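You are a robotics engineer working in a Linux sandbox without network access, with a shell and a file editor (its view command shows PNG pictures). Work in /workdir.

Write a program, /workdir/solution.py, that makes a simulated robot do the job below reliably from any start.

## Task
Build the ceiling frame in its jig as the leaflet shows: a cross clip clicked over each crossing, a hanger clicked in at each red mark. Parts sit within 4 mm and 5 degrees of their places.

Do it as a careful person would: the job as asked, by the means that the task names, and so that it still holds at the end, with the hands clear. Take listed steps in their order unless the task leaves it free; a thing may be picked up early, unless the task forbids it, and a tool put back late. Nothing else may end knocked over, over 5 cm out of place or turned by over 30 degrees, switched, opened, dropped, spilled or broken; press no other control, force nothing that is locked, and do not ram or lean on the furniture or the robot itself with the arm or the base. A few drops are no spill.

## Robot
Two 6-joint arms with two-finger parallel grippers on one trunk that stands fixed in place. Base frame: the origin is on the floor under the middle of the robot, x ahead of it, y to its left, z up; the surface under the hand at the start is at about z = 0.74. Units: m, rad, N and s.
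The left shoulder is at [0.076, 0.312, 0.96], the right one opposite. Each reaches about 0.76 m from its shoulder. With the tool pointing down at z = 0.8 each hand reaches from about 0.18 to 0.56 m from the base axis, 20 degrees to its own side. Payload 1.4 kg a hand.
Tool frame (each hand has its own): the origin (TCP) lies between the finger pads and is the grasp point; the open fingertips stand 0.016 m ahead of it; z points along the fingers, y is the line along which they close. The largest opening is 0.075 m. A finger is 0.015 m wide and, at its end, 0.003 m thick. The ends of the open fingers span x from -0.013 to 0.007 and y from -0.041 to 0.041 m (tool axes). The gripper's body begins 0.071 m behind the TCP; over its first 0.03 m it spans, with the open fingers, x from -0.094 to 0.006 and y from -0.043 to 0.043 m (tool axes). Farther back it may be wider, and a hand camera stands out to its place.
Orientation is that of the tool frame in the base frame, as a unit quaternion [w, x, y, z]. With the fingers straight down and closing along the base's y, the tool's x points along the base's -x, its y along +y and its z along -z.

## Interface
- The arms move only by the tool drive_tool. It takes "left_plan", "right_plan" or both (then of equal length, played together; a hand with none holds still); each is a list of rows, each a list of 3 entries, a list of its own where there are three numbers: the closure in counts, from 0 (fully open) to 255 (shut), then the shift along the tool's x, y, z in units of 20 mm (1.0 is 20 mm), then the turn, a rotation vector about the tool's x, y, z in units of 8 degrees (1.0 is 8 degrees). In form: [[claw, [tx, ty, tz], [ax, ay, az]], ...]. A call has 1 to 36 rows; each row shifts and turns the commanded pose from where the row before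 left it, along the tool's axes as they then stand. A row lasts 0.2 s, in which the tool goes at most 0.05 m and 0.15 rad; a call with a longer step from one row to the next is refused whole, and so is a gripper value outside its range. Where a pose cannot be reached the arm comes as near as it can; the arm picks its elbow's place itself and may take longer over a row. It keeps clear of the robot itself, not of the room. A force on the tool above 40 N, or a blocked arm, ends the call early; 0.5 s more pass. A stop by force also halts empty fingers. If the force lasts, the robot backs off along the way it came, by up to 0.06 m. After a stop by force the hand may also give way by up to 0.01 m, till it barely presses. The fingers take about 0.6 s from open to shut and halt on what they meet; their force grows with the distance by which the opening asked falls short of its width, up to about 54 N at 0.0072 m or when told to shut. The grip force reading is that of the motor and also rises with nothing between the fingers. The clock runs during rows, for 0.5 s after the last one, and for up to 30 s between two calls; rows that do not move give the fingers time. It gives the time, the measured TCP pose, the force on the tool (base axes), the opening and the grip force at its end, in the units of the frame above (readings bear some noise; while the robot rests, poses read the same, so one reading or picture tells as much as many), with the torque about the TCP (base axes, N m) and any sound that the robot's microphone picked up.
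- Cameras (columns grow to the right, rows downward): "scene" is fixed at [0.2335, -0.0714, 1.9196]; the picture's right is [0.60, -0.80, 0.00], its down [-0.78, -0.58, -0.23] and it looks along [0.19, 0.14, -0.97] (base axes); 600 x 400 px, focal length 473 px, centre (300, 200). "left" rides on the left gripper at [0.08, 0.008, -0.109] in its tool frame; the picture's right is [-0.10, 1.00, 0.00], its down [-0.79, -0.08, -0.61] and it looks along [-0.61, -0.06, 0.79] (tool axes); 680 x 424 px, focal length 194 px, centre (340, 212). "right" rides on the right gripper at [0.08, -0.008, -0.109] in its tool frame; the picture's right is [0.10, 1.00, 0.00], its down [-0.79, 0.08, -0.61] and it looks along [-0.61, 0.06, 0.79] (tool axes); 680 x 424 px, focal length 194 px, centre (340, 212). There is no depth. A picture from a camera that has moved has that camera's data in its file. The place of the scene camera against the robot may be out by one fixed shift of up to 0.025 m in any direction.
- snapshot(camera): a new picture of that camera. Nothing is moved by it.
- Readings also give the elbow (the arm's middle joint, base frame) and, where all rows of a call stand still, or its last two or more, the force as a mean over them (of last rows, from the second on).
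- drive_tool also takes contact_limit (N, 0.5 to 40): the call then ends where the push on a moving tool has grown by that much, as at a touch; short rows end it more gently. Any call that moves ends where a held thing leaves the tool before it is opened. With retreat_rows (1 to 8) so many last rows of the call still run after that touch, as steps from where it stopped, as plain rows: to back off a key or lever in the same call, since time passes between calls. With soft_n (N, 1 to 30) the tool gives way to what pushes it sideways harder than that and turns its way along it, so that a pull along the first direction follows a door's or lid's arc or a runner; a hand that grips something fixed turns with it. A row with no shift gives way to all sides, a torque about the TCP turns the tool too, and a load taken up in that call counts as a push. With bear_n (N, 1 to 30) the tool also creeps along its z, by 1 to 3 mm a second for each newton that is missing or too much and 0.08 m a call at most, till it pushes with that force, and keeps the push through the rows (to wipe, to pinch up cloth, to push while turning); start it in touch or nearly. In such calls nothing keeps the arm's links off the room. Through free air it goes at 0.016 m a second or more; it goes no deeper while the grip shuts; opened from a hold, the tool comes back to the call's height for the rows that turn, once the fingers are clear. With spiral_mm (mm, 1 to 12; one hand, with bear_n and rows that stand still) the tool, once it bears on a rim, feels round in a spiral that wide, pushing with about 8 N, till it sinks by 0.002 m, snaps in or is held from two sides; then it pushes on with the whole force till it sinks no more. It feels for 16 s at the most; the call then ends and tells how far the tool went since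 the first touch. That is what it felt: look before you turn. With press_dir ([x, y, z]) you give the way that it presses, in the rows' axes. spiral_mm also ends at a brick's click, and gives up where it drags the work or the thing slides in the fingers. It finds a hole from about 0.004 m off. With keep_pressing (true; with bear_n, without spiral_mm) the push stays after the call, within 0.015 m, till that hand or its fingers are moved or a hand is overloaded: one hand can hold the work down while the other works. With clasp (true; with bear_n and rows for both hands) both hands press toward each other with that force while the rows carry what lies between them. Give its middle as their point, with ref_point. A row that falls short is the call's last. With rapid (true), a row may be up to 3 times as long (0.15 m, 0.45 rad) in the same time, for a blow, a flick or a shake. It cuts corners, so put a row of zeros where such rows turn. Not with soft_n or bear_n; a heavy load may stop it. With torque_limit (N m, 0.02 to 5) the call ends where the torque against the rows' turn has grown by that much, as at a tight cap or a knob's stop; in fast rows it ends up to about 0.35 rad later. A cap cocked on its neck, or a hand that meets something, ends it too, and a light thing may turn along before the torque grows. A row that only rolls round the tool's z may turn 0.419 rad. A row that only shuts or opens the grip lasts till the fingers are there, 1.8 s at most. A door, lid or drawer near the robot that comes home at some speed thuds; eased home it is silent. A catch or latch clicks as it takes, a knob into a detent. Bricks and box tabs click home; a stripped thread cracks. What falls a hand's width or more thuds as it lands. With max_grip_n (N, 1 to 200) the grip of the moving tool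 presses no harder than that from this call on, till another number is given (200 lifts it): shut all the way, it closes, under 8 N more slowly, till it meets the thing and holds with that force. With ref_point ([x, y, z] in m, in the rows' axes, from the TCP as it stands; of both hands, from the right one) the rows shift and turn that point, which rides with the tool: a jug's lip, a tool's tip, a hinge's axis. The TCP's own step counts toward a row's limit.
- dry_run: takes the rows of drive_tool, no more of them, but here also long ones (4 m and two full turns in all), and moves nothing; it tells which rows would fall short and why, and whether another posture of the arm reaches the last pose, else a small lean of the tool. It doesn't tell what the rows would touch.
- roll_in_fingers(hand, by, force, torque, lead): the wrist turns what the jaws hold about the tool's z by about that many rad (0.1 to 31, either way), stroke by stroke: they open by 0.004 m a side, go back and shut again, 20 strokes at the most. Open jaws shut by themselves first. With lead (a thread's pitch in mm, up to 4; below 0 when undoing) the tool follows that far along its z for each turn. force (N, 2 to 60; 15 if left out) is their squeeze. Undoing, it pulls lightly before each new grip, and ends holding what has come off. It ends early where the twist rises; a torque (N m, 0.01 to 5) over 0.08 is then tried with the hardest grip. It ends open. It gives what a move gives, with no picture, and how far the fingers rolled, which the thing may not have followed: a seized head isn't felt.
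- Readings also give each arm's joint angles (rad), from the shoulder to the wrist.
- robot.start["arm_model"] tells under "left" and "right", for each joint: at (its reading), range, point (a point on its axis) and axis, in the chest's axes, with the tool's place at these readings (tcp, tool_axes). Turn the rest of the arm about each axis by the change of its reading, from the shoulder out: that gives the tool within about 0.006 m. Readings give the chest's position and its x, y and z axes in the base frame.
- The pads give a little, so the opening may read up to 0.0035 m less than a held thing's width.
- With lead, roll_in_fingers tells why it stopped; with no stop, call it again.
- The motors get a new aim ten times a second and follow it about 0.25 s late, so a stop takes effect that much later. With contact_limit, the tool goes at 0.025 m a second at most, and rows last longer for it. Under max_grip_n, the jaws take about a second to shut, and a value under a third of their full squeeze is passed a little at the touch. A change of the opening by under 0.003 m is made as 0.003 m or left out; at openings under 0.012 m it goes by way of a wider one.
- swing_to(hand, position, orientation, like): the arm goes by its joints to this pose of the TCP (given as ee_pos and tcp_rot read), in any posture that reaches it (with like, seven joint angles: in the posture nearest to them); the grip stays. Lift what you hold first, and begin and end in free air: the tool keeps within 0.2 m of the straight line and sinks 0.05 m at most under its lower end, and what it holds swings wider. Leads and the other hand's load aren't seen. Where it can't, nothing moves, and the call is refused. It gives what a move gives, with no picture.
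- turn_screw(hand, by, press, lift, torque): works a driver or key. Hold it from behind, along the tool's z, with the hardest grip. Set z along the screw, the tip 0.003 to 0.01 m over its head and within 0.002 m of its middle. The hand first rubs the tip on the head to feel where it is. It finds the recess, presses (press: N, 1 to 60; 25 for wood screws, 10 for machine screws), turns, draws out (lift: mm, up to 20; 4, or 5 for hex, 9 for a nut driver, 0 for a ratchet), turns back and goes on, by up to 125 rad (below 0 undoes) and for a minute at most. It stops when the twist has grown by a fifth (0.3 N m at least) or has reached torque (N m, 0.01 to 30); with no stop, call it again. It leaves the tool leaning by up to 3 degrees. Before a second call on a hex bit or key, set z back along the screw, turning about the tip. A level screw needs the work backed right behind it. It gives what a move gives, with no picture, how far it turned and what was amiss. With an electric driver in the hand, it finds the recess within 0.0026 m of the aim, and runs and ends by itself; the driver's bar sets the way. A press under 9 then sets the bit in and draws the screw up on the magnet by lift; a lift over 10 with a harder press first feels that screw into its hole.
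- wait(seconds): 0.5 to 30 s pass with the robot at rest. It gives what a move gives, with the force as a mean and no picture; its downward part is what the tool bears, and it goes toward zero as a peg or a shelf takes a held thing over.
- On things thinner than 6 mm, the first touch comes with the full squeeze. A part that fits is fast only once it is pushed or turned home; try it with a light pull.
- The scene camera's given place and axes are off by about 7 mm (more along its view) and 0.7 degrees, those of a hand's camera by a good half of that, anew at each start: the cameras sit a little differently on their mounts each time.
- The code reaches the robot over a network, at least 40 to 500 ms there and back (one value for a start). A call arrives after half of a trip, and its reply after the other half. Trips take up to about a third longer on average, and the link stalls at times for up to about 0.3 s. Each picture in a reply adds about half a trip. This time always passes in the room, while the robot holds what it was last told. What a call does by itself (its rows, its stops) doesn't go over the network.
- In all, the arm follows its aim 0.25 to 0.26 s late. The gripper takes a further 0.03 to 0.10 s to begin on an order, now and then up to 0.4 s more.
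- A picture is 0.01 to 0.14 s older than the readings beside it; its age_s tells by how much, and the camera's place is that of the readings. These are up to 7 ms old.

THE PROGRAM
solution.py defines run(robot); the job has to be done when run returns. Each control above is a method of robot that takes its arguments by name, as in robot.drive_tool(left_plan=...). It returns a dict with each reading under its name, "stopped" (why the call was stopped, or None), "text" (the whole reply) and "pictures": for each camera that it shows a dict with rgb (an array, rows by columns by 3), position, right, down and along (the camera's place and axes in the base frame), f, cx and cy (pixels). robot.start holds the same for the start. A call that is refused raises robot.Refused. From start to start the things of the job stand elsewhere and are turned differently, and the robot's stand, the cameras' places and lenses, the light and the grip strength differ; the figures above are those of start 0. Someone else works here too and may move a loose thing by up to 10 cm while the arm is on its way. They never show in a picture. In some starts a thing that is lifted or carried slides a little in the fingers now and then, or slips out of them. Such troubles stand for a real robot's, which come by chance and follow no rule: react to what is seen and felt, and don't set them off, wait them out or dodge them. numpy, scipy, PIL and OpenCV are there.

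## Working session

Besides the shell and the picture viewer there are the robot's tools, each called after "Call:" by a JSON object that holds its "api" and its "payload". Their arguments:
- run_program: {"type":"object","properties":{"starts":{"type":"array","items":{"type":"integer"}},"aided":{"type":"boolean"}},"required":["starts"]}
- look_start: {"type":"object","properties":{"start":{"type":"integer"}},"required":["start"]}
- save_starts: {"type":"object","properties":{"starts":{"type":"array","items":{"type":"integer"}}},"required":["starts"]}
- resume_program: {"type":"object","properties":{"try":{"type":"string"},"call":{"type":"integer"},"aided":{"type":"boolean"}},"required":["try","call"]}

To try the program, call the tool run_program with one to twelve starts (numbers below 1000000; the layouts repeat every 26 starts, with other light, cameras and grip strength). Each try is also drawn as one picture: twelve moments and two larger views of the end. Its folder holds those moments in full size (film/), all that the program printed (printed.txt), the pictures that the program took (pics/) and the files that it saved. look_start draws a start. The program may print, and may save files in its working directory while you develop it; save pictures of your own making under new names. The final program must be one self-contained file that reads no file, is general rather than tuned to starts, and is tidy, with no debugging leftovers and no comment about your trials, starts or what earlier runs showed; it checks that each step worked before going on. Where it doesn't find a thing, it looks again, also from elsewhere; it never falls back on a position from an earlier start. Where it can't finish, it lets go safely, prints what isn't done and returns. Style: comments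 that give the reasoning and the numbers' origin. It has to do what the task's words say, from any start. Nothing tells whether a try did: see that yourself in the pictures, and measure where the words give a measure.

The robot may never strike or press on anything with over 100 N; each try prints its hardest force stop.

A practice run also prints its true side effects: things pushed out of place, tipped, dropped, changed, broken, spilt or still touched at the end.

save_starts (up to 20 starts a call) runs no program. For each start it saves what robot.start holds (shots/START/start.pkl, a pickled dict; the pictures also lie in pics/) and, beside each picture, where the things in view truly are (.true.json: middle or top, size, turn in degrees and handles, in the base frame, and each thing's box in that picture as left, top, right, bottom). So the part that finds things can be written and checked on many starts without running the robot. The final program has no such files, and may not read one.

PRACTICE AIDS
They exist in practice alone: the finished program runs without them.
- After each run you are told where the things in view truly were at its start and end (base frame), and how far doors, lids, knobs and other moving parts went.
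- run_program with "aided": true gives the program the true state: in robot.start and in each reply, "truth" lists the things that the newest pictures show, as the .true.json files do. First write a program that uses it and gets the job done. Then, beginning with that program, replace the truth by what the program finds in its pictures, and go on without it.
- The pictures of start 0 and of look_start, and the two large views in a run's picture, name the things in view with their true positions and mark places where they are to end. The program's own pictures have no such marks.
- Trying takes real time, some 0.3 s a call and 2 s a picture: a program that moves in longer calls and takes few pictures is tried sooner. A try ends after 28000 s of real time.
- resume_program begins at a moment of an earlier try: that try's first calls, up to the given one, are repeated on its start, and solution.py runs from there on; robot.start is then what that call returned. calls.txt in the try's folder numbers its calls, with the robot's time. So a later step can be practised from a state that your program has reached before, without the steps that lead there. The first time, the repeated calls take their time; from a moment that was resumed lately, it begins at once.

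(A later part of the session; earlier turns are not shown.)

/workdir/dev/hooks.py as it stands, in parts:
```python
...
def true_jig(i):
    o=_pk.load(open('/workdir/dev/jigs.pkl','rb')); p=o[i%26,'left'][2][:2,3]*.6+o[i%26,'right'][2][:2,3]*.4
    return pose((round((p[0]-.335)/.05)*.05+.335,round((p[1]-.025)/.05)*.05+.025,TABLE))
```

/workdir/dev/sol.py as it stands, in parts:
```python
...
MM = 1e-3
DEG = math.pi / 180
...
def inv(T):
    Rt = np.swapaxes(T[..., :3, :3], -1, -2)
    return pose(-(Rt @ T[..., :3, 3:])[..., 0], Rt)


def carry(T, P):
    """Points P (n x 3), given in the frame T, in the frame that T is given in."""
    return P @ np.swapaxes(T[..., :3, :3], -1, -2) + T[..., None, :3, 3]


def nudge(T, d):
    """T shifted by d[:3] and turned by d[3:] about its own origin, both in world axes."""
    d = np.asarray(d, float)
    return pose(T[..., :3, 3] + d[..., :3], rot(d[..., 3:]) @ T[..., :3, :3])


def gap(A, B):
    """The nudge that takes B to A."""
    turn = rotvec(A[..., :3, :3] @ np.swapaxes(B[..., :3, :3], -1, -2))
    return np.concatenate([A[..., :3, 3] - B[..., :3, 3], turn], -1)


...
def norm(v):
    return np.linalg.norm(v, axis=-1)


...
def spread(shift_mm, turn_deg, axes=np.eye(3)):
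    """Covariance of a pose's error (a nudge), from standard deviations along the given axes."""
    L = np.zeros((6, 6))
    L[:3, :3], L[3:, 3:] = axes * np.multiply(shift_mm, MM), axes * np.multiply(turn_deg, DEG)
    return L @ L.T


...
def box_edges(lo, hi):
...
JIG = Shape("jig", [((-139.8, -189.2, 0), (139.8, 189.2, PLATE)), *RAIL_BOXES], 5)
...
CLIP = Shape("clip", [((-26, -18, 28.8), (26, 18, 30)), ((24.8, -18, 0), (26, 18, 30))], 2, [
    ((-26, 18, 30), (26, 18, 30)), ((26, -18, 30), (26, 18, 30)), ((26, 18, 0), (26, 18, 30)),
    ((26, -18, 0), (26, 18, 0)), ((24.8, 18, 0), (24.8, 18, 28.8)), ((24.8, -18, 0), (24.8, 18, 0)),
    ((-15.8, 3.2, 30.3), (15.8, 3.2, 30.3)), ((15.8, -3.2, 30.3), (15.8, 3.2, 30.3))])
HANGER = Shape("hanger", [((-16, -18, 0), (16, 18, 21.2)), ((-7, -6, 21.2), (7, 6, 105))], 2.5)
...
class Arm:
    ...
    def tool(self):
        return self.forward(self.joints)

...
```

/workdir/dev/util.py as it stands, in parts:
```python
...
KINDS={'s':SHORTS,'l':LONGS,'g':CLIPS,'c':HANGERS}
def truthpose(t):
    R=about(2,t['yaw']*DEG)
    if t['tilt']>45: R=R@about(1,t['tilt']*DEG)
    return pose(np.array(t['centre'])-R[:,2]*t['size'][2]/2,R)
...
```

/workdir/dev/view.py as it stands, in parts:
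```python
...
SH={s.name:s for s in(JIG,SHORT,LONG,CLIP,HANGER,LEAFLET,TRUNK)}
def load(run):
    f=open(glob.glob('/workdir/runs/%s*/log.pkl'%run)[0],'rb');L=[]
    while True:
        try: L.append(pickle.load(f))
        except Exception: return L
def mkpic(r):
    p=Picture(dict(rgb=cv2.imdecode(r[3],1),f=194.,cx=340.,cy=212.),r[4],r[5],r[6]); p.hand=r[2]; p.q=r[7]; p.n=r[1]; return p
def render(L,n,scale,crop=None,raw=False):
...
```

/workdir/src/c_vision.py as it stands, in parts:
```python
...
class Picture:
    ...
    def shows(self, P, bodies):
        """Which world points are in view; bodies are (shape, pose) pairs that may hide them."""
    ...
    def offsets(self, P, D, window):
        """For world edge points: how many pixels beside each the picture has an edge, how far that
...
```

```bash
cd /workdir; for s in 3 18 22; do echo "#### $s"; grep -v "^   \[[0-9]*\] stops so far\|^  aim" runs/014_start$s/printed.txt | sed 's/ 0\.0[0-9]*$//' | cut -c1-150 | awk '/picked hanger/{exit} {print}' | grep -v "rim 10\|F 3 \|relaxed" | awk '/picked clip/{c=1} c||/TROUBLE|seen|\[[0-9]*\] [a-z]/{print}' | head -48; done
```

```text
#### 3
   seen  [-0.72 -0.46  0.55] [-0.27 -0.23 -0.04]
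   seen  [-0.94  0.64  0.49] [ 0.25 -0.13 -0.08]
   seen  [-0.31  0.    0.3 ] [ 0.04 -0.15 -0.34]
   seen  [-0.33  0.82  0.97] [-0.01 -0.32  0.06]
   seen  [-0.96  3.61  5.31] [2.6  0.12 0.13]
   seen  [-0.68 -1.28 -0.08] [ 0.71 -0.02 -0.02]
picked clip left lean 1 0.74 0.051 grasp off [-0.13  1.4  -1.42  0.64 -0.55  0.09]
== call 170 t 250 real 676: aimed
   rim 29 [171] [-0.3  1.3 15.7] [ 0.4  0.3 -0.2] F [ 0.1 -0.3 -0.6] M [ 0.03 -0.03  0.01]
   rim 6 [172] [-0.4  0.7  5.2] [ 0.3  0.2 -0.1] F [-0.9  0.   5.5] M [ 0.09 -0.15  0.01]
   F 5 [173] [-0.8  0.8  4.9] [ 0.4  0.4 -0.1] F [-2.6  1.3  5. ] M [ 0.1  -0.13 -0.02]
   F 9 [174] [-1.2  0.7  4.4] [ 0.4  0.4 -0.1] F [-0.8 -0.6  8.7] M [ 0.17 -0.2   0.04]
   F 13 [175] [-1.6  0.6  3.5] [ 0.3  0.4 -0.1] F [-1.5 -2.7 13.5] M [ 0.27 -0.3  -0.03]
   F 17 [176] [-1.9  0.3  1.3] [ 0.4  0.  -0.4] F [-1.8 -0.9 17.3] M [ 0.32 -0.1   0.06]
   F 21 [177] [-2.6 -2.  -2. ] [ 0.1  0.3 -0.4] F [ 0.3 -3.4 18.2] M [0.48 0.15 0.02]
   F 25 [178] [-3.1 -3.3 -5.9] [-0.3  0.4 -0.5] F [ 0.  -2.7 22.8] M [0.33 0.08 0.06]
   seen  [-0.6  -0.49 -0.74] [11.92 -0.58 -0.19]
== call 182 t 270 real 737: placed True
picked clip left lean 2 0.76 0.051 grasp off [-0.06 -0.01 -0.52 -1.69 -0.06  0.02]
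== call 197 t 295 real 799: aimed
   rim 29 [198] [ 0.8 -0.3 24.5] [ 0.1 -0.2 -0.2] F [ 0.2 -0.4  3.9] M [-0.04  0.11 -0.05]
   rim 6 [199] [-1.2  1.6  4.6] [ 0.9 -0.   0.1] F [-0.3 -0.4  6. ] M [0.12 0.09 0.05]
   F 5 [200] [-1.7  1.7  4.4] [0.4 0.1 0.1] F [-1.8  0.   6.5] M [ 0.14 -0.14 -0.01]
   F 9 [201] [-1.8  1.1  3.9] [0.5 0.1 0.1] F [ 1.4 -1.7  9.6] M [ 0.19 -0.01  0.  ]
   F 13 [202] [-2.1  1.3  3.1] [0.5 0.2 0.1] F [-0.9 -1.6 14.5] M [ 0.28 -0.02 -0.01]
   F 17 [203] [-2.3  1.3  2.7] [0.5 0.2 0.1] F [ 0.1 -3.1 18.1] M [ 0.35  0.06 -0.01]
   F 21 [204] [-2.5  0.9  1.2] [ 0.3  0.3 -0. ] F [-1.1 -3.  20.5] M [ 0.38 -0.14  0.09]
   F 25 [205] [-2.9 -2.6 -5. ] [-0.1  0.5  0.2] F [-0.1 -2.4 22.5] M [ 0.31 -0.02  0.08]
   seen  [-1.03  0.82 -0.12] [12.41 -0.24  0.09]
== call 209 t 313 real 873: placed True
picked clip left lean 15 0.77 0.0512 grasp off [ 0.2   0.1  -0.25 -1.31  0.15  0.58]
== call 225 t 338 real 942: aimed
   rim 29 [226] [ 1.9 -7.8 32.8] [-2.3  0.5  1. ] F [-1.3  0.3 22.3] M [0.1  0.67 0.04]
   rim 29 [232] [-2.2  0.6 24.5] [-0.   0.3  0.1] F [-1.9  0.7  7.7] M [-0.04 -0.13  0.01]
   rim 6 [233] [-1.8 -1.9  2.3] [-0.7  0.5  0.2] F [-0.2 -0.8  7. ] M [0.14 0.18 0.05]
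   F 5 [234] [-1.9 -1.6  2.3] [-0.7  0.5  0.5] F [ 2.4 -1.3  7.1] M [ 0.18  0.22 -0.01]
   F 9 [235] [-2.9 -1.6  1.8] [-0.4  0.7  0.1] F [-0.3  0.1  9.4] M [0.18 0.25 0.02]
   F 13 [236] [-3.  -1.4  1.2] [-0.2  0.7  0. ] F [ 0.2 -1.5 12.9] M [0.22 0.31 0.04]
   F 17 [237] [-4.  -1.4 -0.5] [-0.4  0.9  0.3] F [ 1.3 -2.5 14.1] M [0.3  0.32 0.06]
   F 21 [238] [-5.6 -1.3 -2. ] [-0.4  1.   0.3] F [ 1.  -2.8 17.8] M [0.34 0.36 0.09]
   F 25 [239] [-7.6 -2.  -4.9] [-0.4  1.7  0.2] F [ 1.4 -4.1 17.1] M [0.33 0.04 0.04]
   seen  [-1.61 -4.04 -2.49] [-0.65  0.26  0.24]
== call 243 t 367 real 1058: placed True
#### 18
   seen  [-2.14  0.68  1.24] [-0.31  0.01 -0.02]
   seen  [-2.16  0.5   0.32] [-0.18 -0.4   0.01]
   seen  [-0.42 -0.13  0.06] [-0.39 -0.22 -0.2 ]
   seen  [-0.48  0.6   1.08] [ 0.08 -0.47  0.19]
   seen  [-1.02 -2.54  4.39] [2.34 0.17 0.16]
   seen  [-0.62  5.72  6.15] [ 2.66 -0.03  0.21]
   seen  [-0.45 -1.47  0.86] [ 0.79 -0.38  0.1 ]
picked clip left lean 1 0.78 0.0518 grasp off [-0.45 -0.21 -0.39 -1.65 -0.03  0.27]
== call 171 t 288 real 730: aimed
   rim 29 [172] [ 1.7 -1.3 24.7] [-0.3  0.1 -0.4] F [ 1.4 -0.4  5.1] M [-0.04  0.1  -0.01]
   rim 6 [173] [ 2.  -0.8 23.4] [ 0.1 -0.2 -0.8] F [-1.2  0.5 17.2] M [-0.18  0.45 -0.03]
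   F 5 [174] [ 2.  -0.9 24.6] [ 0.  -0.  -0.7] F [ 1.1 -0.5  6.6] M [-0.08  0.14  0.03]
   F 9 [175] [ 1.2 -1.1 23.9] [-0.1  0.1 -0.6] F [ 0.4  0.8 10. ] M [-0.12  0.2   0.01]
   F 13 [176] [ 0.4 -1.8 23.3] [-0.3  0.1 -0.6] F [ 1.1  0.  15.2] M [-0.1   0.33  0.  ]
   F 17 [177] [-0.2 -1.7 22.7] [-0.6  0.5 -0.5] F [ 0.9  0.  19. ] M [-0.17  0.41  0.02]
   F 21 [178] [-1.  -2.2 22.2] [-0.6  0.8 -0.4] F [ 0.8  0.5 20.4] M [-0.17  0.46  0.02]
   F 25 [179] [-1.4 -2.5 21.8] [-0.6  1.  -0.4] F [ 2.   0.3 25.1] M [-0.19  0.54  0.01]
   seen  [ 0.73 -0.4  24.01] [-1.02  0.54 -0.14]
   rim 29 [184] [-2.  -1.  16.4] [-0.4  0.7 -0.5] F [-0.7  2.2 -0.4] M [-0.02 -0.05 -0.04]
   rim 6 [185] [-1.2 -2.4 -2.2] [-0.9  0.5 -0.1] F [0.  0.4 1.7] M [-0.04 -0.    0.01]
   F 5 [186] [-1.8 -3.4 -2.9] [-1.   0.6 -0.1] F [-1.2  1.9  5.4] M [-0.09 -0.02  0.  ]
   F 9 [187] [-1.4 -3.8 -3.6] [-1.3  0.5 -0.1] F [-0.9  0.9  7.6] M [-0.05 -0.05  0.02]
   F 13 [188] [-1.5 -3.9 -4.2] [-1.4  0.6 -0. ] F [-0.8 -1.3 13.3] M [-0.08  0.02 -0.03]
   F 17 [189] [-1.6 -4.1 -4.8] [-1.4  0.6 -0. ] F [-0.9  0.  14.7] M [-0.01  0.01  0.  ]
   [190] heard: snap
   F 21 [190] [-2.1 -4.7 -6. ] [-1.4  0.7  0. ] F [-1.2  0.6 19.2] M [-0.25 -0.33 -0.11]
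   F 25 [191] [-2.3 -5.  -6.4] [-1.6  0.7 -0. ] F [-1.   0.7 22.9] M [-0.17 -0.18 -0.03]
   seen  [-0.64 -2.36 -3.61] [-1.81  0.42 -0.06]
== call 195 t 331 real 887: placed True
picked clip left lean 8 0.74 0.051 grasp off [-0.26 -1.37 -4.06 -0.7   0.18  0.13]
== call 209 t 353 real 955: aimed
   rim 29 [210] [-2.4  5.3 13.3] [ 1.2  0.9 -0. ] F [ 0.6 -0.8 -0.3] M [0.02 0.01 0.  ]
   rim 6 [211] [0.  3.6 6.4] [ 1.  -0.2  0. ] F [-0.2 -0.9  7. ] M [ 0.16 -0.05  0.  ]
   F 5 [212] [-0.4  3.7  6.3] [ 1.1 -0.1  0. ] F [-1.4 -1.   5.3] M [ 0.12 -0.06 -0.01]
   F 9 [213] [-0.5  3.9  5.5] [ 1.1 -0.1  0. ] F [ 0.  -0.1  9.6] M [ 0.21 -0.06  0.04]
   F 13 [214] [-1.1  3.9  5.2] [ 1.3 -0.   0. ] F [-0.2 -0.5 12.1] M [ 0.22 -0.06 -0.01]
   F 17 [215] [-1.3  4.   4.7] [1.2 0.1 0. ] F [ 1.2 -1.5 17.8] M [0.34 0.11 0.  ]
   F 21 [216] [-1.7  3.   1.8] [ 1.1  0.2 -0.3] F [-1.4 -2.1 19.3] M [ 0.37 -0.05 -0.04]
   F 25 [217] [-3.1  2.  -5.2] [ 1.1  0.5 -0.5] F [ 0.5 -3.5 23.2] M [ 0.29  0.13 -0.01]
   seen  [0.62 1.34 0.71] [13.32  0.24 -0.16]
== call 221 t 375 real 1042: placed True
picked clip right lean 21 0.23 0.0 grasp off [-1.31 -2.62 -4.02 -0.49  0.28 -0.12]
TROUBLE empty
picked clip right lean 23 0.68 0.0511 grasp off [ 0.04  1.58  0.21  0.83 -0.33 -0.27]
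== call 248 t 422 real 1115: aimed
   rim 29 [249] [-1.9 -0.7 24.6] [-0.3 -0.3 -0.2] F [-0.2 -2.1  3. ] M [-0.02 -0.09 -0.01]
   rim 6 [250] [-0.7  0.1  5.4] [-0.3 -0.2 -0.5] F [-0.4 -1.   3.7] M [-0.1  0.1  0. ]
   F 5 [251] [ 0.  -0.6  4.6] [-0.2 -0.1 -0.5] F [-1.5 -4.6  4.9] M [-0.08  0.08  0.01]
#### 22
   seen  [-2.07  0.62  0.9 ] [-0.49 -0.48 -0.03]
   seen  [-1.15  0.36  0.5 ] [ 0.01 -0.3  -0.03]
   seen  [-0.46  0.61  1.16] [-0.36  0.15 -0.03]
   seen  [-0.44  1.15  0.53] [ 0.12 -0.5   0.05]
   seen  [-0.39 -2.    0.29] [0.74 0.18 0.01]
picked clip left lean 2 0.7 0.0513 grasp off [ 0.51  1.44  0.87  0.92 -0.37 -0.08]
== call 153 t 275 real 658: aimed
   rim 29 [154] [-1.4  0.9 18.5] [ 0.1  0.3 -0.3] F [-0.2  0.9 -0.1] M [-0.03  0.01  0.01]
   rim 6 [155] [-0.9 -2.2 -2.2] [-1.   0.3 -0.1] F [-0.9  0.6  2.3] M [-0.06 -0.04  0.01]
   F 5 [156] [-0.3 -2.2 -2.7] [-1.   0.3  0. ] F [-1.1  0.4  4.5] M [-0.11 -0.01 -0.02]
   F 9 [157] [-0.8 -2.6 -3.2] [-1.   0.3 -0.1] F [-1.  -0.2  8.3] M [-0.11 -0.02  0.01]
   F 13 [158] [-1.2 -2.7 -3.4] [-1.   0.5  0. ] F [-0.9  0.  11.4] M [-0.09 -0.09 -0.02]
   F 17 [159] [-1.7 -3.  -3.8] [-1.   0.6 -0.1] F [-0.8  0.9 16.6] M [-0.02 -0.04  0.  ]
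   [160] heard: snap
   F 21 [160] [-2.  -3.5 -4.8] [-1.2  0.5 -0.1] F [-0.9  0.  19.2] M [-0.2  -0.11 -0.08]
   F 25 [161] [-2.1 -3.4 -5. ] [-1.1  0.6 -0.1] F [-1.1  1.3 24.6] M [-0.35 -0.15  0.01]
   seen  [-0.1  -3.02 -3.69] [-1.35  0.01  0.21]
== call 165 t 297 real 725: placed True
picked clip left lean 8 0.67 0.051 grasp off [-0.35 -2.14 -1.35 -0.55  0.34 -0.68]
== call 180 t 322 real 789: aimed
   rim 29 [181] [ 0.2  0.8 24.8] [0.1 0.7 0.1] F [0.3 1.4 5.3] M [-0.06  0.14 -0.01]
   rim 6 [182] [ 0.4 -0.9 23.7] [-0.7  0.6  0. ] F [-0.3  2.1 13. ] M [-0.08  0.31 -0.04]
   F 5 [183] [ 0.2 -1.1 24.3] [-0.7  0.7  0.2] F [-1.   1.5  5.5] M [-0.04  0.12 -0.02]
   F 9 [184] [ 0.2 -1.  23.7] [-0.5  0.7 -0. ] F [-0.3 -0.1 10. ] M [-0.08  0.2   0.01]
   F 13 [185] [-0.2 -1.1 23.2] [-0.6  0.8 -0.1] F [ 0.1  1.7 14.1] M [-0.16  0.29 -0.02]
   F 17 [186] [-0.7 -1.  22.8] [-0.6  0.9  0. ] F [ 0.3  0.5 17.5] M [-0.21  0.37  0.01]
   F 21 [187] [-0.7 -0.9 22.3] [-0.7  1.2  0.2] F [ 1.5  1.2 21.4] M [-0.21  0.42  0.02]
   F 25 [188] [-1.7  1.9 -1.2] [ 0.9  1.1 -0.4] F [-0.7 -1.7 14.1] M [ 0.21 -0.35 -0.04]
   seen  [-0.36  1.84  2.45] [10.22  0.17 -0.05]
   rim 29 [193] [-1.3  6.7 17.3] [ 1.   0.6 -0.2] F [-0.5  1.1 -0.3] M [-0.   -0.02  0.01]
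   rim 6 [194] [-0.3  2.7  6.6] [0.  0.5 0.2] F [-1.3  0.8  6.7] M [ 0.11 -0.09  0.04]
   F 5 [195] [0.1 3.3 6.6] [0.1 0.3 0.1] F [-1.6 -1.2  5.3] M [ 0.06 -0.09  0.04]
   F 9 [196] [0.2 3.4 6.1] [0.5 0.3 0.1] F [-0.9  0.3 10.2] M [ 0.16 -0.23  0.04]
   F 13 [197] [0.5 4.4 5.6] [ 0.6  0.1 -0.1] F [-2.1 -1.2 13.1] M [ 0.22 -0.36  0.01]
   F 17 [198] [0.3 4.6 4.8] [ 1.  -0.2 -0. ] F [-1.2  0.4 17.2] M [ 0.27 -0.13  0.01]
   F 21 [199] [0.8 3.8 2.1] [ 1.1 -0.3 -0.2] F [-0.9 -1.  20.1] M [ 0.31 -0.07  0.02]
   F 25 [200] [-0.2  3.6 -4.2] [ 0.9 -0.2 -0.4] F [-1.2 -1.7 22.3] M [ 0.26 -0.2   0.06]
   seen  [-0.09  1.36  2.71] [12.95  0.17 -0.49]
   rim 29 [205] [-0.1  2.9 26.1] [-0.2  0.4 -0.1] F [-0.7  1.3  3.7] M [ 0.    0.11 -0.03]
   rim 6 [206] [  4.6 -13.8  24.4] [-4.3  0.3 -0.5] F [-1.2  2.3 11. ] M [ 0.06  0.32 -0.05]
   F 5 [207] [ 4.1 -7.8 25.4] [-2.2 -0.3 -0.2] F [ 0.2 -0.6  4.3] M [-0.1   0.08  0.05]
   F 9 [208] [ 4.1 -6.2 25. ] [-1.7 -0.3 -0.2] F [ 1.  -2.7  6. ] M [-0.15  0.15  0.02]
   F 13 [209] [ 3.7 -4.  23.8] [-1.4 -0.2 -0.1] F [-0.6 -0.4 11.4] M [-0.14  0.22  0.06]
   F 17 [210] [ 3.4 -3.1 23. ] [-1.2 -0.2 -0. ] F [-0.6 -0.1 14.9] M [-0.19  0.29  0.02]
   F 21 [211] [ 2.2 -1.  21.5] [-0.9  0.2  0.5] F [ 1.  -0.9 18.7] M [-0.24  0.37  0.03]
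   F 25 [212] [ 1.2  0.2 20.1] [-0.7  0.4  0.8] F [ 1.3 -0.6 22.6] M [-0.29  0.49  0.03]
   seen  [ 3.05 -6.26 26.69] [ 1.14  0.01 -0.48]
   rim 29 [217] [-2.7  9.8 14.8] [ 1.6  0.8 -0.1] F [ 0.7  0.9 -0.8] M [-0.   -0.01  0.  ]
```

```bash
cd /workdir/dev; cat > t_truth.py <<'E'
from view import *
run,kind,lo,hi=sys.argv[1],sys.argv[2],int(sys.argv[3]),int(sys.argv[4])
L=load(run); start=int(run.split('start')[1]); J0=true_jig(start)
ck=pickle.load(open(sorted(glob.glob('/workdir/runs/%s/ck*.pkl'%run))[0],'rb')); J=ck['jig']
calls={r[1]:r for r in L if r[0]=='call'}
shown=False
for r in L:
    if r[0]=='fit' and r[2].startswith(kind) and lo<=r[1]<=hi:
        tr=calls[r[1]][4]['truth']; tr=tr['things'] if isinstance(tr,dict) and 'things' in tr else tr
        if not shown: print(str(tr)[:600]); shown=True
        T=J0@inv(J)@r[7]; sh=SH[r[2]]; c=carry(T,sh.middle[None])[0]
        t=min(tr,key=lambda t:norm(np.array(t['centre'])-c))
        print(r[1],'%.2f'%r[8],'true',t['centre'],t['yaw'],t.get('tilt'),'est-true',(c-t['centre'])*1000,'tilt %.1f'%(np.arccos(T[2,2])/DEG),'cam',((J0@inv(J)@r[3])[:3,:3]@[.08,0,-.11])*1000)
E
python t_truth.py 014_start22 clip 130 185; python view.py 014_start22 142:z 153:z 163:z
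```

```text
[{'name': 'short ceiling channel', 'centre': [0.336, 0.076, 0.761], 'size': [0.24, 0.047, 0.018], 'yaw': 0.0, 'tilt': 0, 'foot_top_z': [0.752, 0.77]}, {'name': 'short ceiling channel', 'centre': [0.336, -0.049, 0.761], 'size': [0.24, 0.047, 0.018], 'yaw': 0.0, 'tilt': 0, 'foot_top_z': [0.752, 0.77]}, {'name': 'short ceiling channel', 'centre': [0.336, 0.201, 0.761], 'size': [0.24, 0.047, 0.018], 'yaw': -180.0, 'tilt': 0, 'foot_top_z': [0.752, 0.77]}, {'name': 'long ceiling channel', 'centre': [0.275, 0.076, 0.779], 'size': [0.34, 0.047, 0.018], 'yaw': 90.0, 'tilt': 0, 'foot_top_z': [0.77, 0.78
144 0.64 true [0.537, 0.304, 0.755] 5.0 0 est-true [-0.11 -0.91 -4.88] tilt 0.6 cam [ -7.53  79.98 109.76]
146 0.68 true [0.537, 0.304, 0.755] 5.0 0 est-true [-0.49 -2.11 -6.7 ] tilt 1.4 cam [ -7.42  80.73 109.21]
151 0.70 true [0.533, 0.305, 0.782] 5.0 1 est-true [ 0.22 -3.05 -5.77] tilt 2.7 cam [ -7.22  82.71 107.74]
153 0.66 true [0.275, 0.077, 0.819] 0.0 3 est-true [ 0.65 -2.58 -5.13] tilt 0.6 cam [ -1.4   78.44 111.11]
163 0.67 true [0.275, 0.076, 0.775] -1.0 1 est-true [-0.12 -3.66 -4.89] tilt 1.3 cam [  0.3   81.54 108.86]
168 0.64 true [0.53, 0.207, 0.755] -140.0 0 est-true [ 1.19 -2.3  -4.88] tilt 0.6 cam [-60.24  71.48  98.81]
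170 0.64 true [0.53, 0.207, 0.755] -140.0 0 est-true [ 1.74 -3.41 -6.91] tilt 1.4 cam [-62.14  71.17  97.84]
176 0.67 true [0.525, 0.207, 0.777] -140.0 1 est-true [ 2.88 -3.79 -6.06] tilt 1.2 cam [-61.17  71.73  98.04]
178 0.68 true [0.274, -0.046, 0.819] 179.0 3 est-true [-0.35 -1.52 -4.03] tilt 0.8 cam [-0.1  92.71 99.52]
180 0.69 true [0.274, -0.048, 0.815] 179.0 2 est-true [-0.1  -1.95 -4.31] tilt 0.2 cam [ 0.79 93.39 98.88]Traceback (most recent call last):
  File "/workdir/dev/view.py", line 29, in <module>
    tiles.append(render(L,n,W/(crop[2]-crop[0] if crop else 680),crop,raw))
                 ~~~~~~^^^^^^^^^^^^^^^^^^^^^^^^^^^^^^^^^^^^^^^^^^^^^^^^^^^
  File "/workdir/dev/view.py", line 13, in render
    pic=mkpic([r for r in L if r[0]=='pic' and r[1]==n][0]); o=cv2.resize(pic.rgb,None,fx=scale,fy=scale,interpolation=cv2.INTER_CUBIC); txt=str(n)
              ~~~~~~~~~~~~~~~~~~~~~~~~~~~~~~~~~~~~~~~~~^^^
IndexError: list index out of range
```

```bash
cd /workdir/dev; python view.py 014_start22 146:270,130,430,250 153:270,150,430,270 168r:270,100,430,220 153r:270,150,430,270
```

```text
(no output)
```

View /workdir/v/a.png

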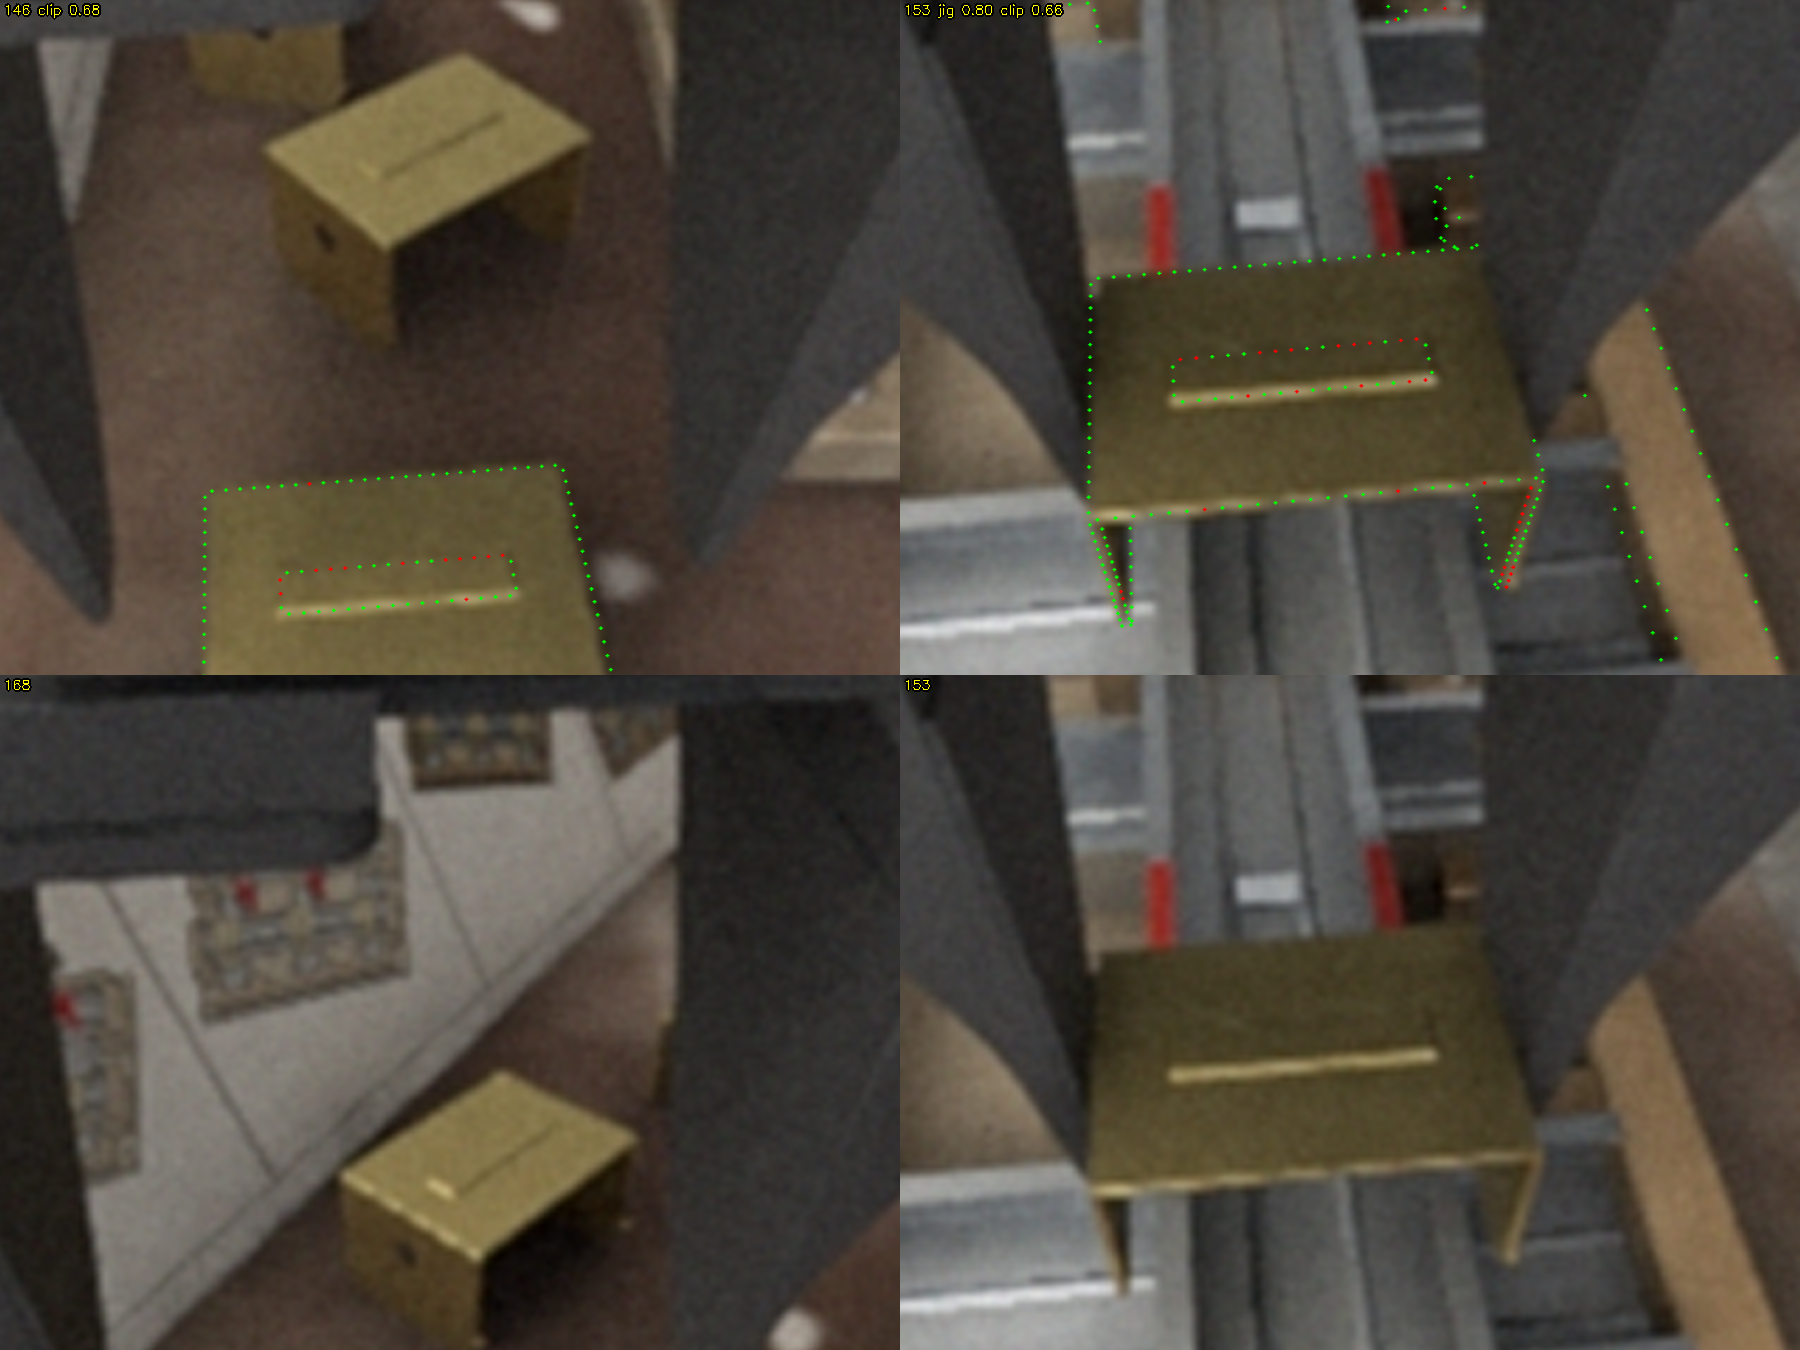

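```bash
cd /workdir/dev; sed -i 's/p=Picture(dict(rgb=cv2.imdecode(r\[3\],1),f=194.,cx=340.,cy=212.)/p=Picture(dict(rgb=cv2.imdecode(r[3],1),f=FOC.get(r[2],194.),cx=340.,cy=212.)/; s/^def load(run):/FOC={}\ndef load(run):\n    for h in("left","right"):\n        g=sorted(glob.glob("\/workdir\/runs\/%s*\/pics\/*_%s.json"%(run,h)))\n        if g: j=json.load(open(g[0])); FOC[h]=j.get("f",j.get("focal_px",194.))/' view.py; ls ../runs/014_start22/pics | head -5; cat ../runs/014_start22/pics/$(ls ../runs/014_start22/pics | grep left.json | head -1); python - <<'E'
import pickle
for s in (3,18,22,7):
    st=pickle.load(open('/workdir/shots/%d/start.pkl'%s,'rb')); print(s,[(c,p['f'],p['cx'],p['cy']) for c,p in st['pictures'].items()])
E
```

```text
000_left.json
000_left.png
000_right.json
000_right.png
000_scene.json
{"position": [0.2673, 0.1967, 1.0793], "right": [0.0966, 0.9953, -0.003], "down": [0.7884, -0.0746, 0.6106], "along": [0.6075, -0.0612, -0.792], "f": 194.0, "cx": 340.0, "cy": 212.0, "age_s": 0.027}3 [('scene', 549.5, 300.0, 200.0), ('right', 194.0, 340.0, 212.0), ('left', 194.0, 340.0, 212.0)]
18 [('scene', 547.8, 300.0, 200.0), ('right', 194.0, 340.0, 212.0), ('left', 194.0, 340.0, 212.0)]
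22 [('scene', 549.5, 300.0, 200.0), ('right', 194.0, 340.0, 212.0), ('left', 194.0, 340.0, 212.0)]
7 [('scene', 549.5, 300.0, 200.0), ('right', 194.0, 340.0, 212.0), ('left', 194.0, 340.0, 212.0)]
```

```bash
cd /workdir/dev; cat > modelba.py <<'E'
from view import *
def clipseg(p):
    a,b,h,lx,li,ly,z0,ra,rb,rh=p
    return [((-a,b,h),(a,b,h)),((a,-b,h),(a,b,h)),((lx,ly,z0),(lx,ly,h-2)),((lx,-ly,z0),(lx,ly,z0)),((li,ly,z0),(li,ly,h-2)),((li,-ly,z0),(li,ly,z0)),
      ((-ra,rb,rh),(ra,rb,rh)),((ra,-rb,rh),(ra,rb,rh))]
def hangseg(p):
    a,b,h,z0,sa,sb,top=p
    return [e for lo,hi in(((-a,-b,z0),(a,b,h)),((-sa,-sb,h),(sa,sb,top))) for e in box_edges(lo,hi)]
name=sys.argv[1]; seg,p0,SHP={'clip':(clipseg,[25.5,17.5,30,26,24.8,18,0,15.8,3.2,30.3],CLIP),'hang':(hangseg,[16,18,21.2,0,7,6,105],HANGER)}[name]
p0=np.array(p0,float)
def segs(p):
    S=np.array(seg(p),float)*MM
    return np.concatenate([S*m for m in ((1,1,1),(-1,1,1),(1,-1,1),(-1,-1,1))]) if name=='clip' else S
N=[max(1,round(norm(b-a)/.002)) for a,b in segs(p0)]
def pts(p):
    S=segs(p); return np.concatenate([a+np.outer((np.arange(n)+.5)/n,b-a) for (a,b),n in zip(S,N)]),np.concatenate([np.tile((b-a)/norm(b-a),(n,1)) for (a,b),n in zip(S,N)])
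obs=[]
for run in sys.argv[2:]:
    L=load(run); start=int(run.split('start')[1]); J0=true_jig(start); calls={r[1]:r for r in L if r[0]=='call'}; pics={r[1]:r for r in L if r[0]=='pic'}
    for r in L:
        if r[0]=='fit' and r[2]=='jig' and r[8]>.72 and r[9]>.15 and r[1]>10:
            tr=calls[r[1]][4]['truth']; tool=J0@inv(r[7])@r[3]; pic=None
            for t in tr:
                if name[:4] in t['name'] and norm(np.array(t['centre'])-(tool@pics[r[1]][5])[:3,3])<.26:
                    held=t['centre'][2]>.80
                    if name=='hang' and held: continue
                    if t['tilt']>5 and name=='clip': continue
                    if pic is None: pic=mkpic(pics[r[1]]); pic.tool=tool; pic.edge_distance=None
                    T=truthpose(t)
                    others=[(JIG,J0)]+[(KINDS[u['name'][0]].shape,truthpose(u)) for u in tr if u is not t and u['name']!='leaflet']
                    # visibility from the stock shape, slightly shrunk towards inside handled by eye test
                    P,D=pts(p0); Pv=P+(P-SHP.middle)*.0
                    if name=='clip': Pv=P*[1.03,1.03,1]+np.where(np.abs(P[:,:1])<.025,0,0); Pv=np.where((np.abs(np.abs(P[:,0])-.0248)<1e-5)[:,None],P,Pv)
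                    vis=pic.shows(carry(T,Pv),[(SHP,T),*others])
                    if vis.sum()>60: obs.append([pic,T,T.copy(),vis,spread(.6,(1.5,1.5,.5) if t['centre'][2]>.77 and name=='clip' else (.3,.3,.5)),held])
print(len(obs),sum(o[5] for o in obs))
p=p0.copy(); n=len(p)
for it,w in enumerate((2.5,2,1.5,1.5,1,1,1,1)):
    P,D=pts(p); dP=np.stack([(pts(p+.1*e)[0]-P)/.1 for e in np.eye(n)],-1); H=np.eye(n)/2**2; g=(p0-p)/2**2; back=[]; Q=np.zeros(len(P));C=np.zeros(len(P))
    for o in obs:
        pic,T0,T,vis,cov,held=o; arm=P[vis]@T[:3,:3].T
        off,tr,q,sl=pic.offsets(arm+T[:3,3],D[vis]@T[:3,:3].T,w); Q[vis]+=q; C[vis]+=1; tr=tr*.3
        A=np.c_[sl,np.cross(arm,sl)]; B=np.einsum('ni,nij->nj',sl@T[:3,:3],dP[vis]); pr=np.linalg.inv(cov)
        Haa=A.T@(A*tr[:,None])+pr; Hab=A.T@(B*tr[:,None]); ga=A.T@(tr*off)+pr@gap(T0,T); X=np.linalg.inv(Haa)
        H+=B.T@(B*tr[:,None])-Hab.T@X@Hab; g+=B.T@(tr*off)-Hab.T@X@ga; back.append((X,Hab,ga))
    dp=np.linalg.solve(H,g); p+=dp
    for o,(X,Hab,ga) in zip(obs,back): o[2]=nudge(o[2],X@(ga-Hab@dp))
    print(p,'q %.2f'%(Q.sum()/C.sum()))
k=np.r_[0,np.cumsum(N)]; print([round(Q[a:b].sum()/max(1,C[a:b].sum()),2) for a,b in zip(k,k[1:])][:len(seg(p))])
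E=np.array([gap(o[2],o[1]) for o in obs]); print('resid',E[:,:3].mean(0)*1000,E[:,:3].std(0)*1000)
E
python modelba.py clip 014_start22 014_start3 014_start18;  python modelba.py hang 014_start22 014_start3 014_start18
```

```text
12 10
[25.45 17.63 29.34 25.1  24.47 17.6   1.21 15.61  3.39 29.7 ] q 0.80
[25.34 17.64 28.85 24.6  24.26 17.89  1.56 15.53  3.5  29.4 ] q 0.81
[25.18 17.59 28.66 24.43 24.18 18.26  0.71 15.5   3.53 29.37] q 0.78
[25.12 17.6  28.62 24.35 24.18 18.36  0.05 15.5   3.55 29.36] q 0.79
[25.03 17.55 28.63 24.45 24.3  18.33 -1.26 15.45  3.58 29.47] q 0.71
[25.02 17.57 28.58 24.52 24.41 18.3  -1.88 15.44  3.62 29.46] q 0.72
[25.02 17.59 28.55 24.53 24.45 18.38 -2.01 15.43  3.65 29.44] q 0.72
[25.03 17.61 28.54 24.54 24.46 18.44 -2.12 15.43  3.68 29.41] q 0.72
[np.float64(0.86), np.float64(0.88), np.float64(0.73), np.float64(0.53), np.float64(0.74), np.float64(0.78), np.float64(0.44), np.float64(0.62)]
resid [ 0.19  0.   -0.04] [0.38 0.28 0.2 ]
2 0
[ 15.95  18.15  19.54   3.07   6.6    6.   104.2 ] q 0.89
[ 15.92  18.24  18.86   4.29   6.6    5.95 103.88] q 0.88
[ 15.95  18.3   18.76   4.67   6.78   5.87 103.8 ] q 0.85
[ 15.97  18.32  18.78   4.71   6.85   5.84 103.72] q 0.86
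[ 16.02  18.36  18.84   4.38   7.01   5.8  103.84] q 0.79
[ 16.02  18.35  18.92   4.27   7.07   5.78 103.77] q 0.80
[ 16.02  18.35  18.93   4.32   7.09   5.78 103.68] q 0.80
[ 16.04  18.35  18.98   4.22   7.11   5.77 103.65] q 0.80
[np.float64(0.86), np.float64(0.92), np.float64(0.0), np.float64(0.94), np.float64(0.63), np.float64(0.0), np.float64(0.66), np.float64(0.91), np.float64(0.72), np.float64(0.73), np.float64(0.96), np.float64(0.0), np.float64(0.9), np.float64(0.85), np.float64(0.0), np.float64(0.93), np.float64(0.83), np.float64(0.0), np.float64(0.48), np.float64(0.92), np.float64(0.66), np.float64(0.89), np.float64(0.81), np.float64(0.0)]
resid [ 0.08 -0.17  0.03] [0.05 0.2  0.01]
```

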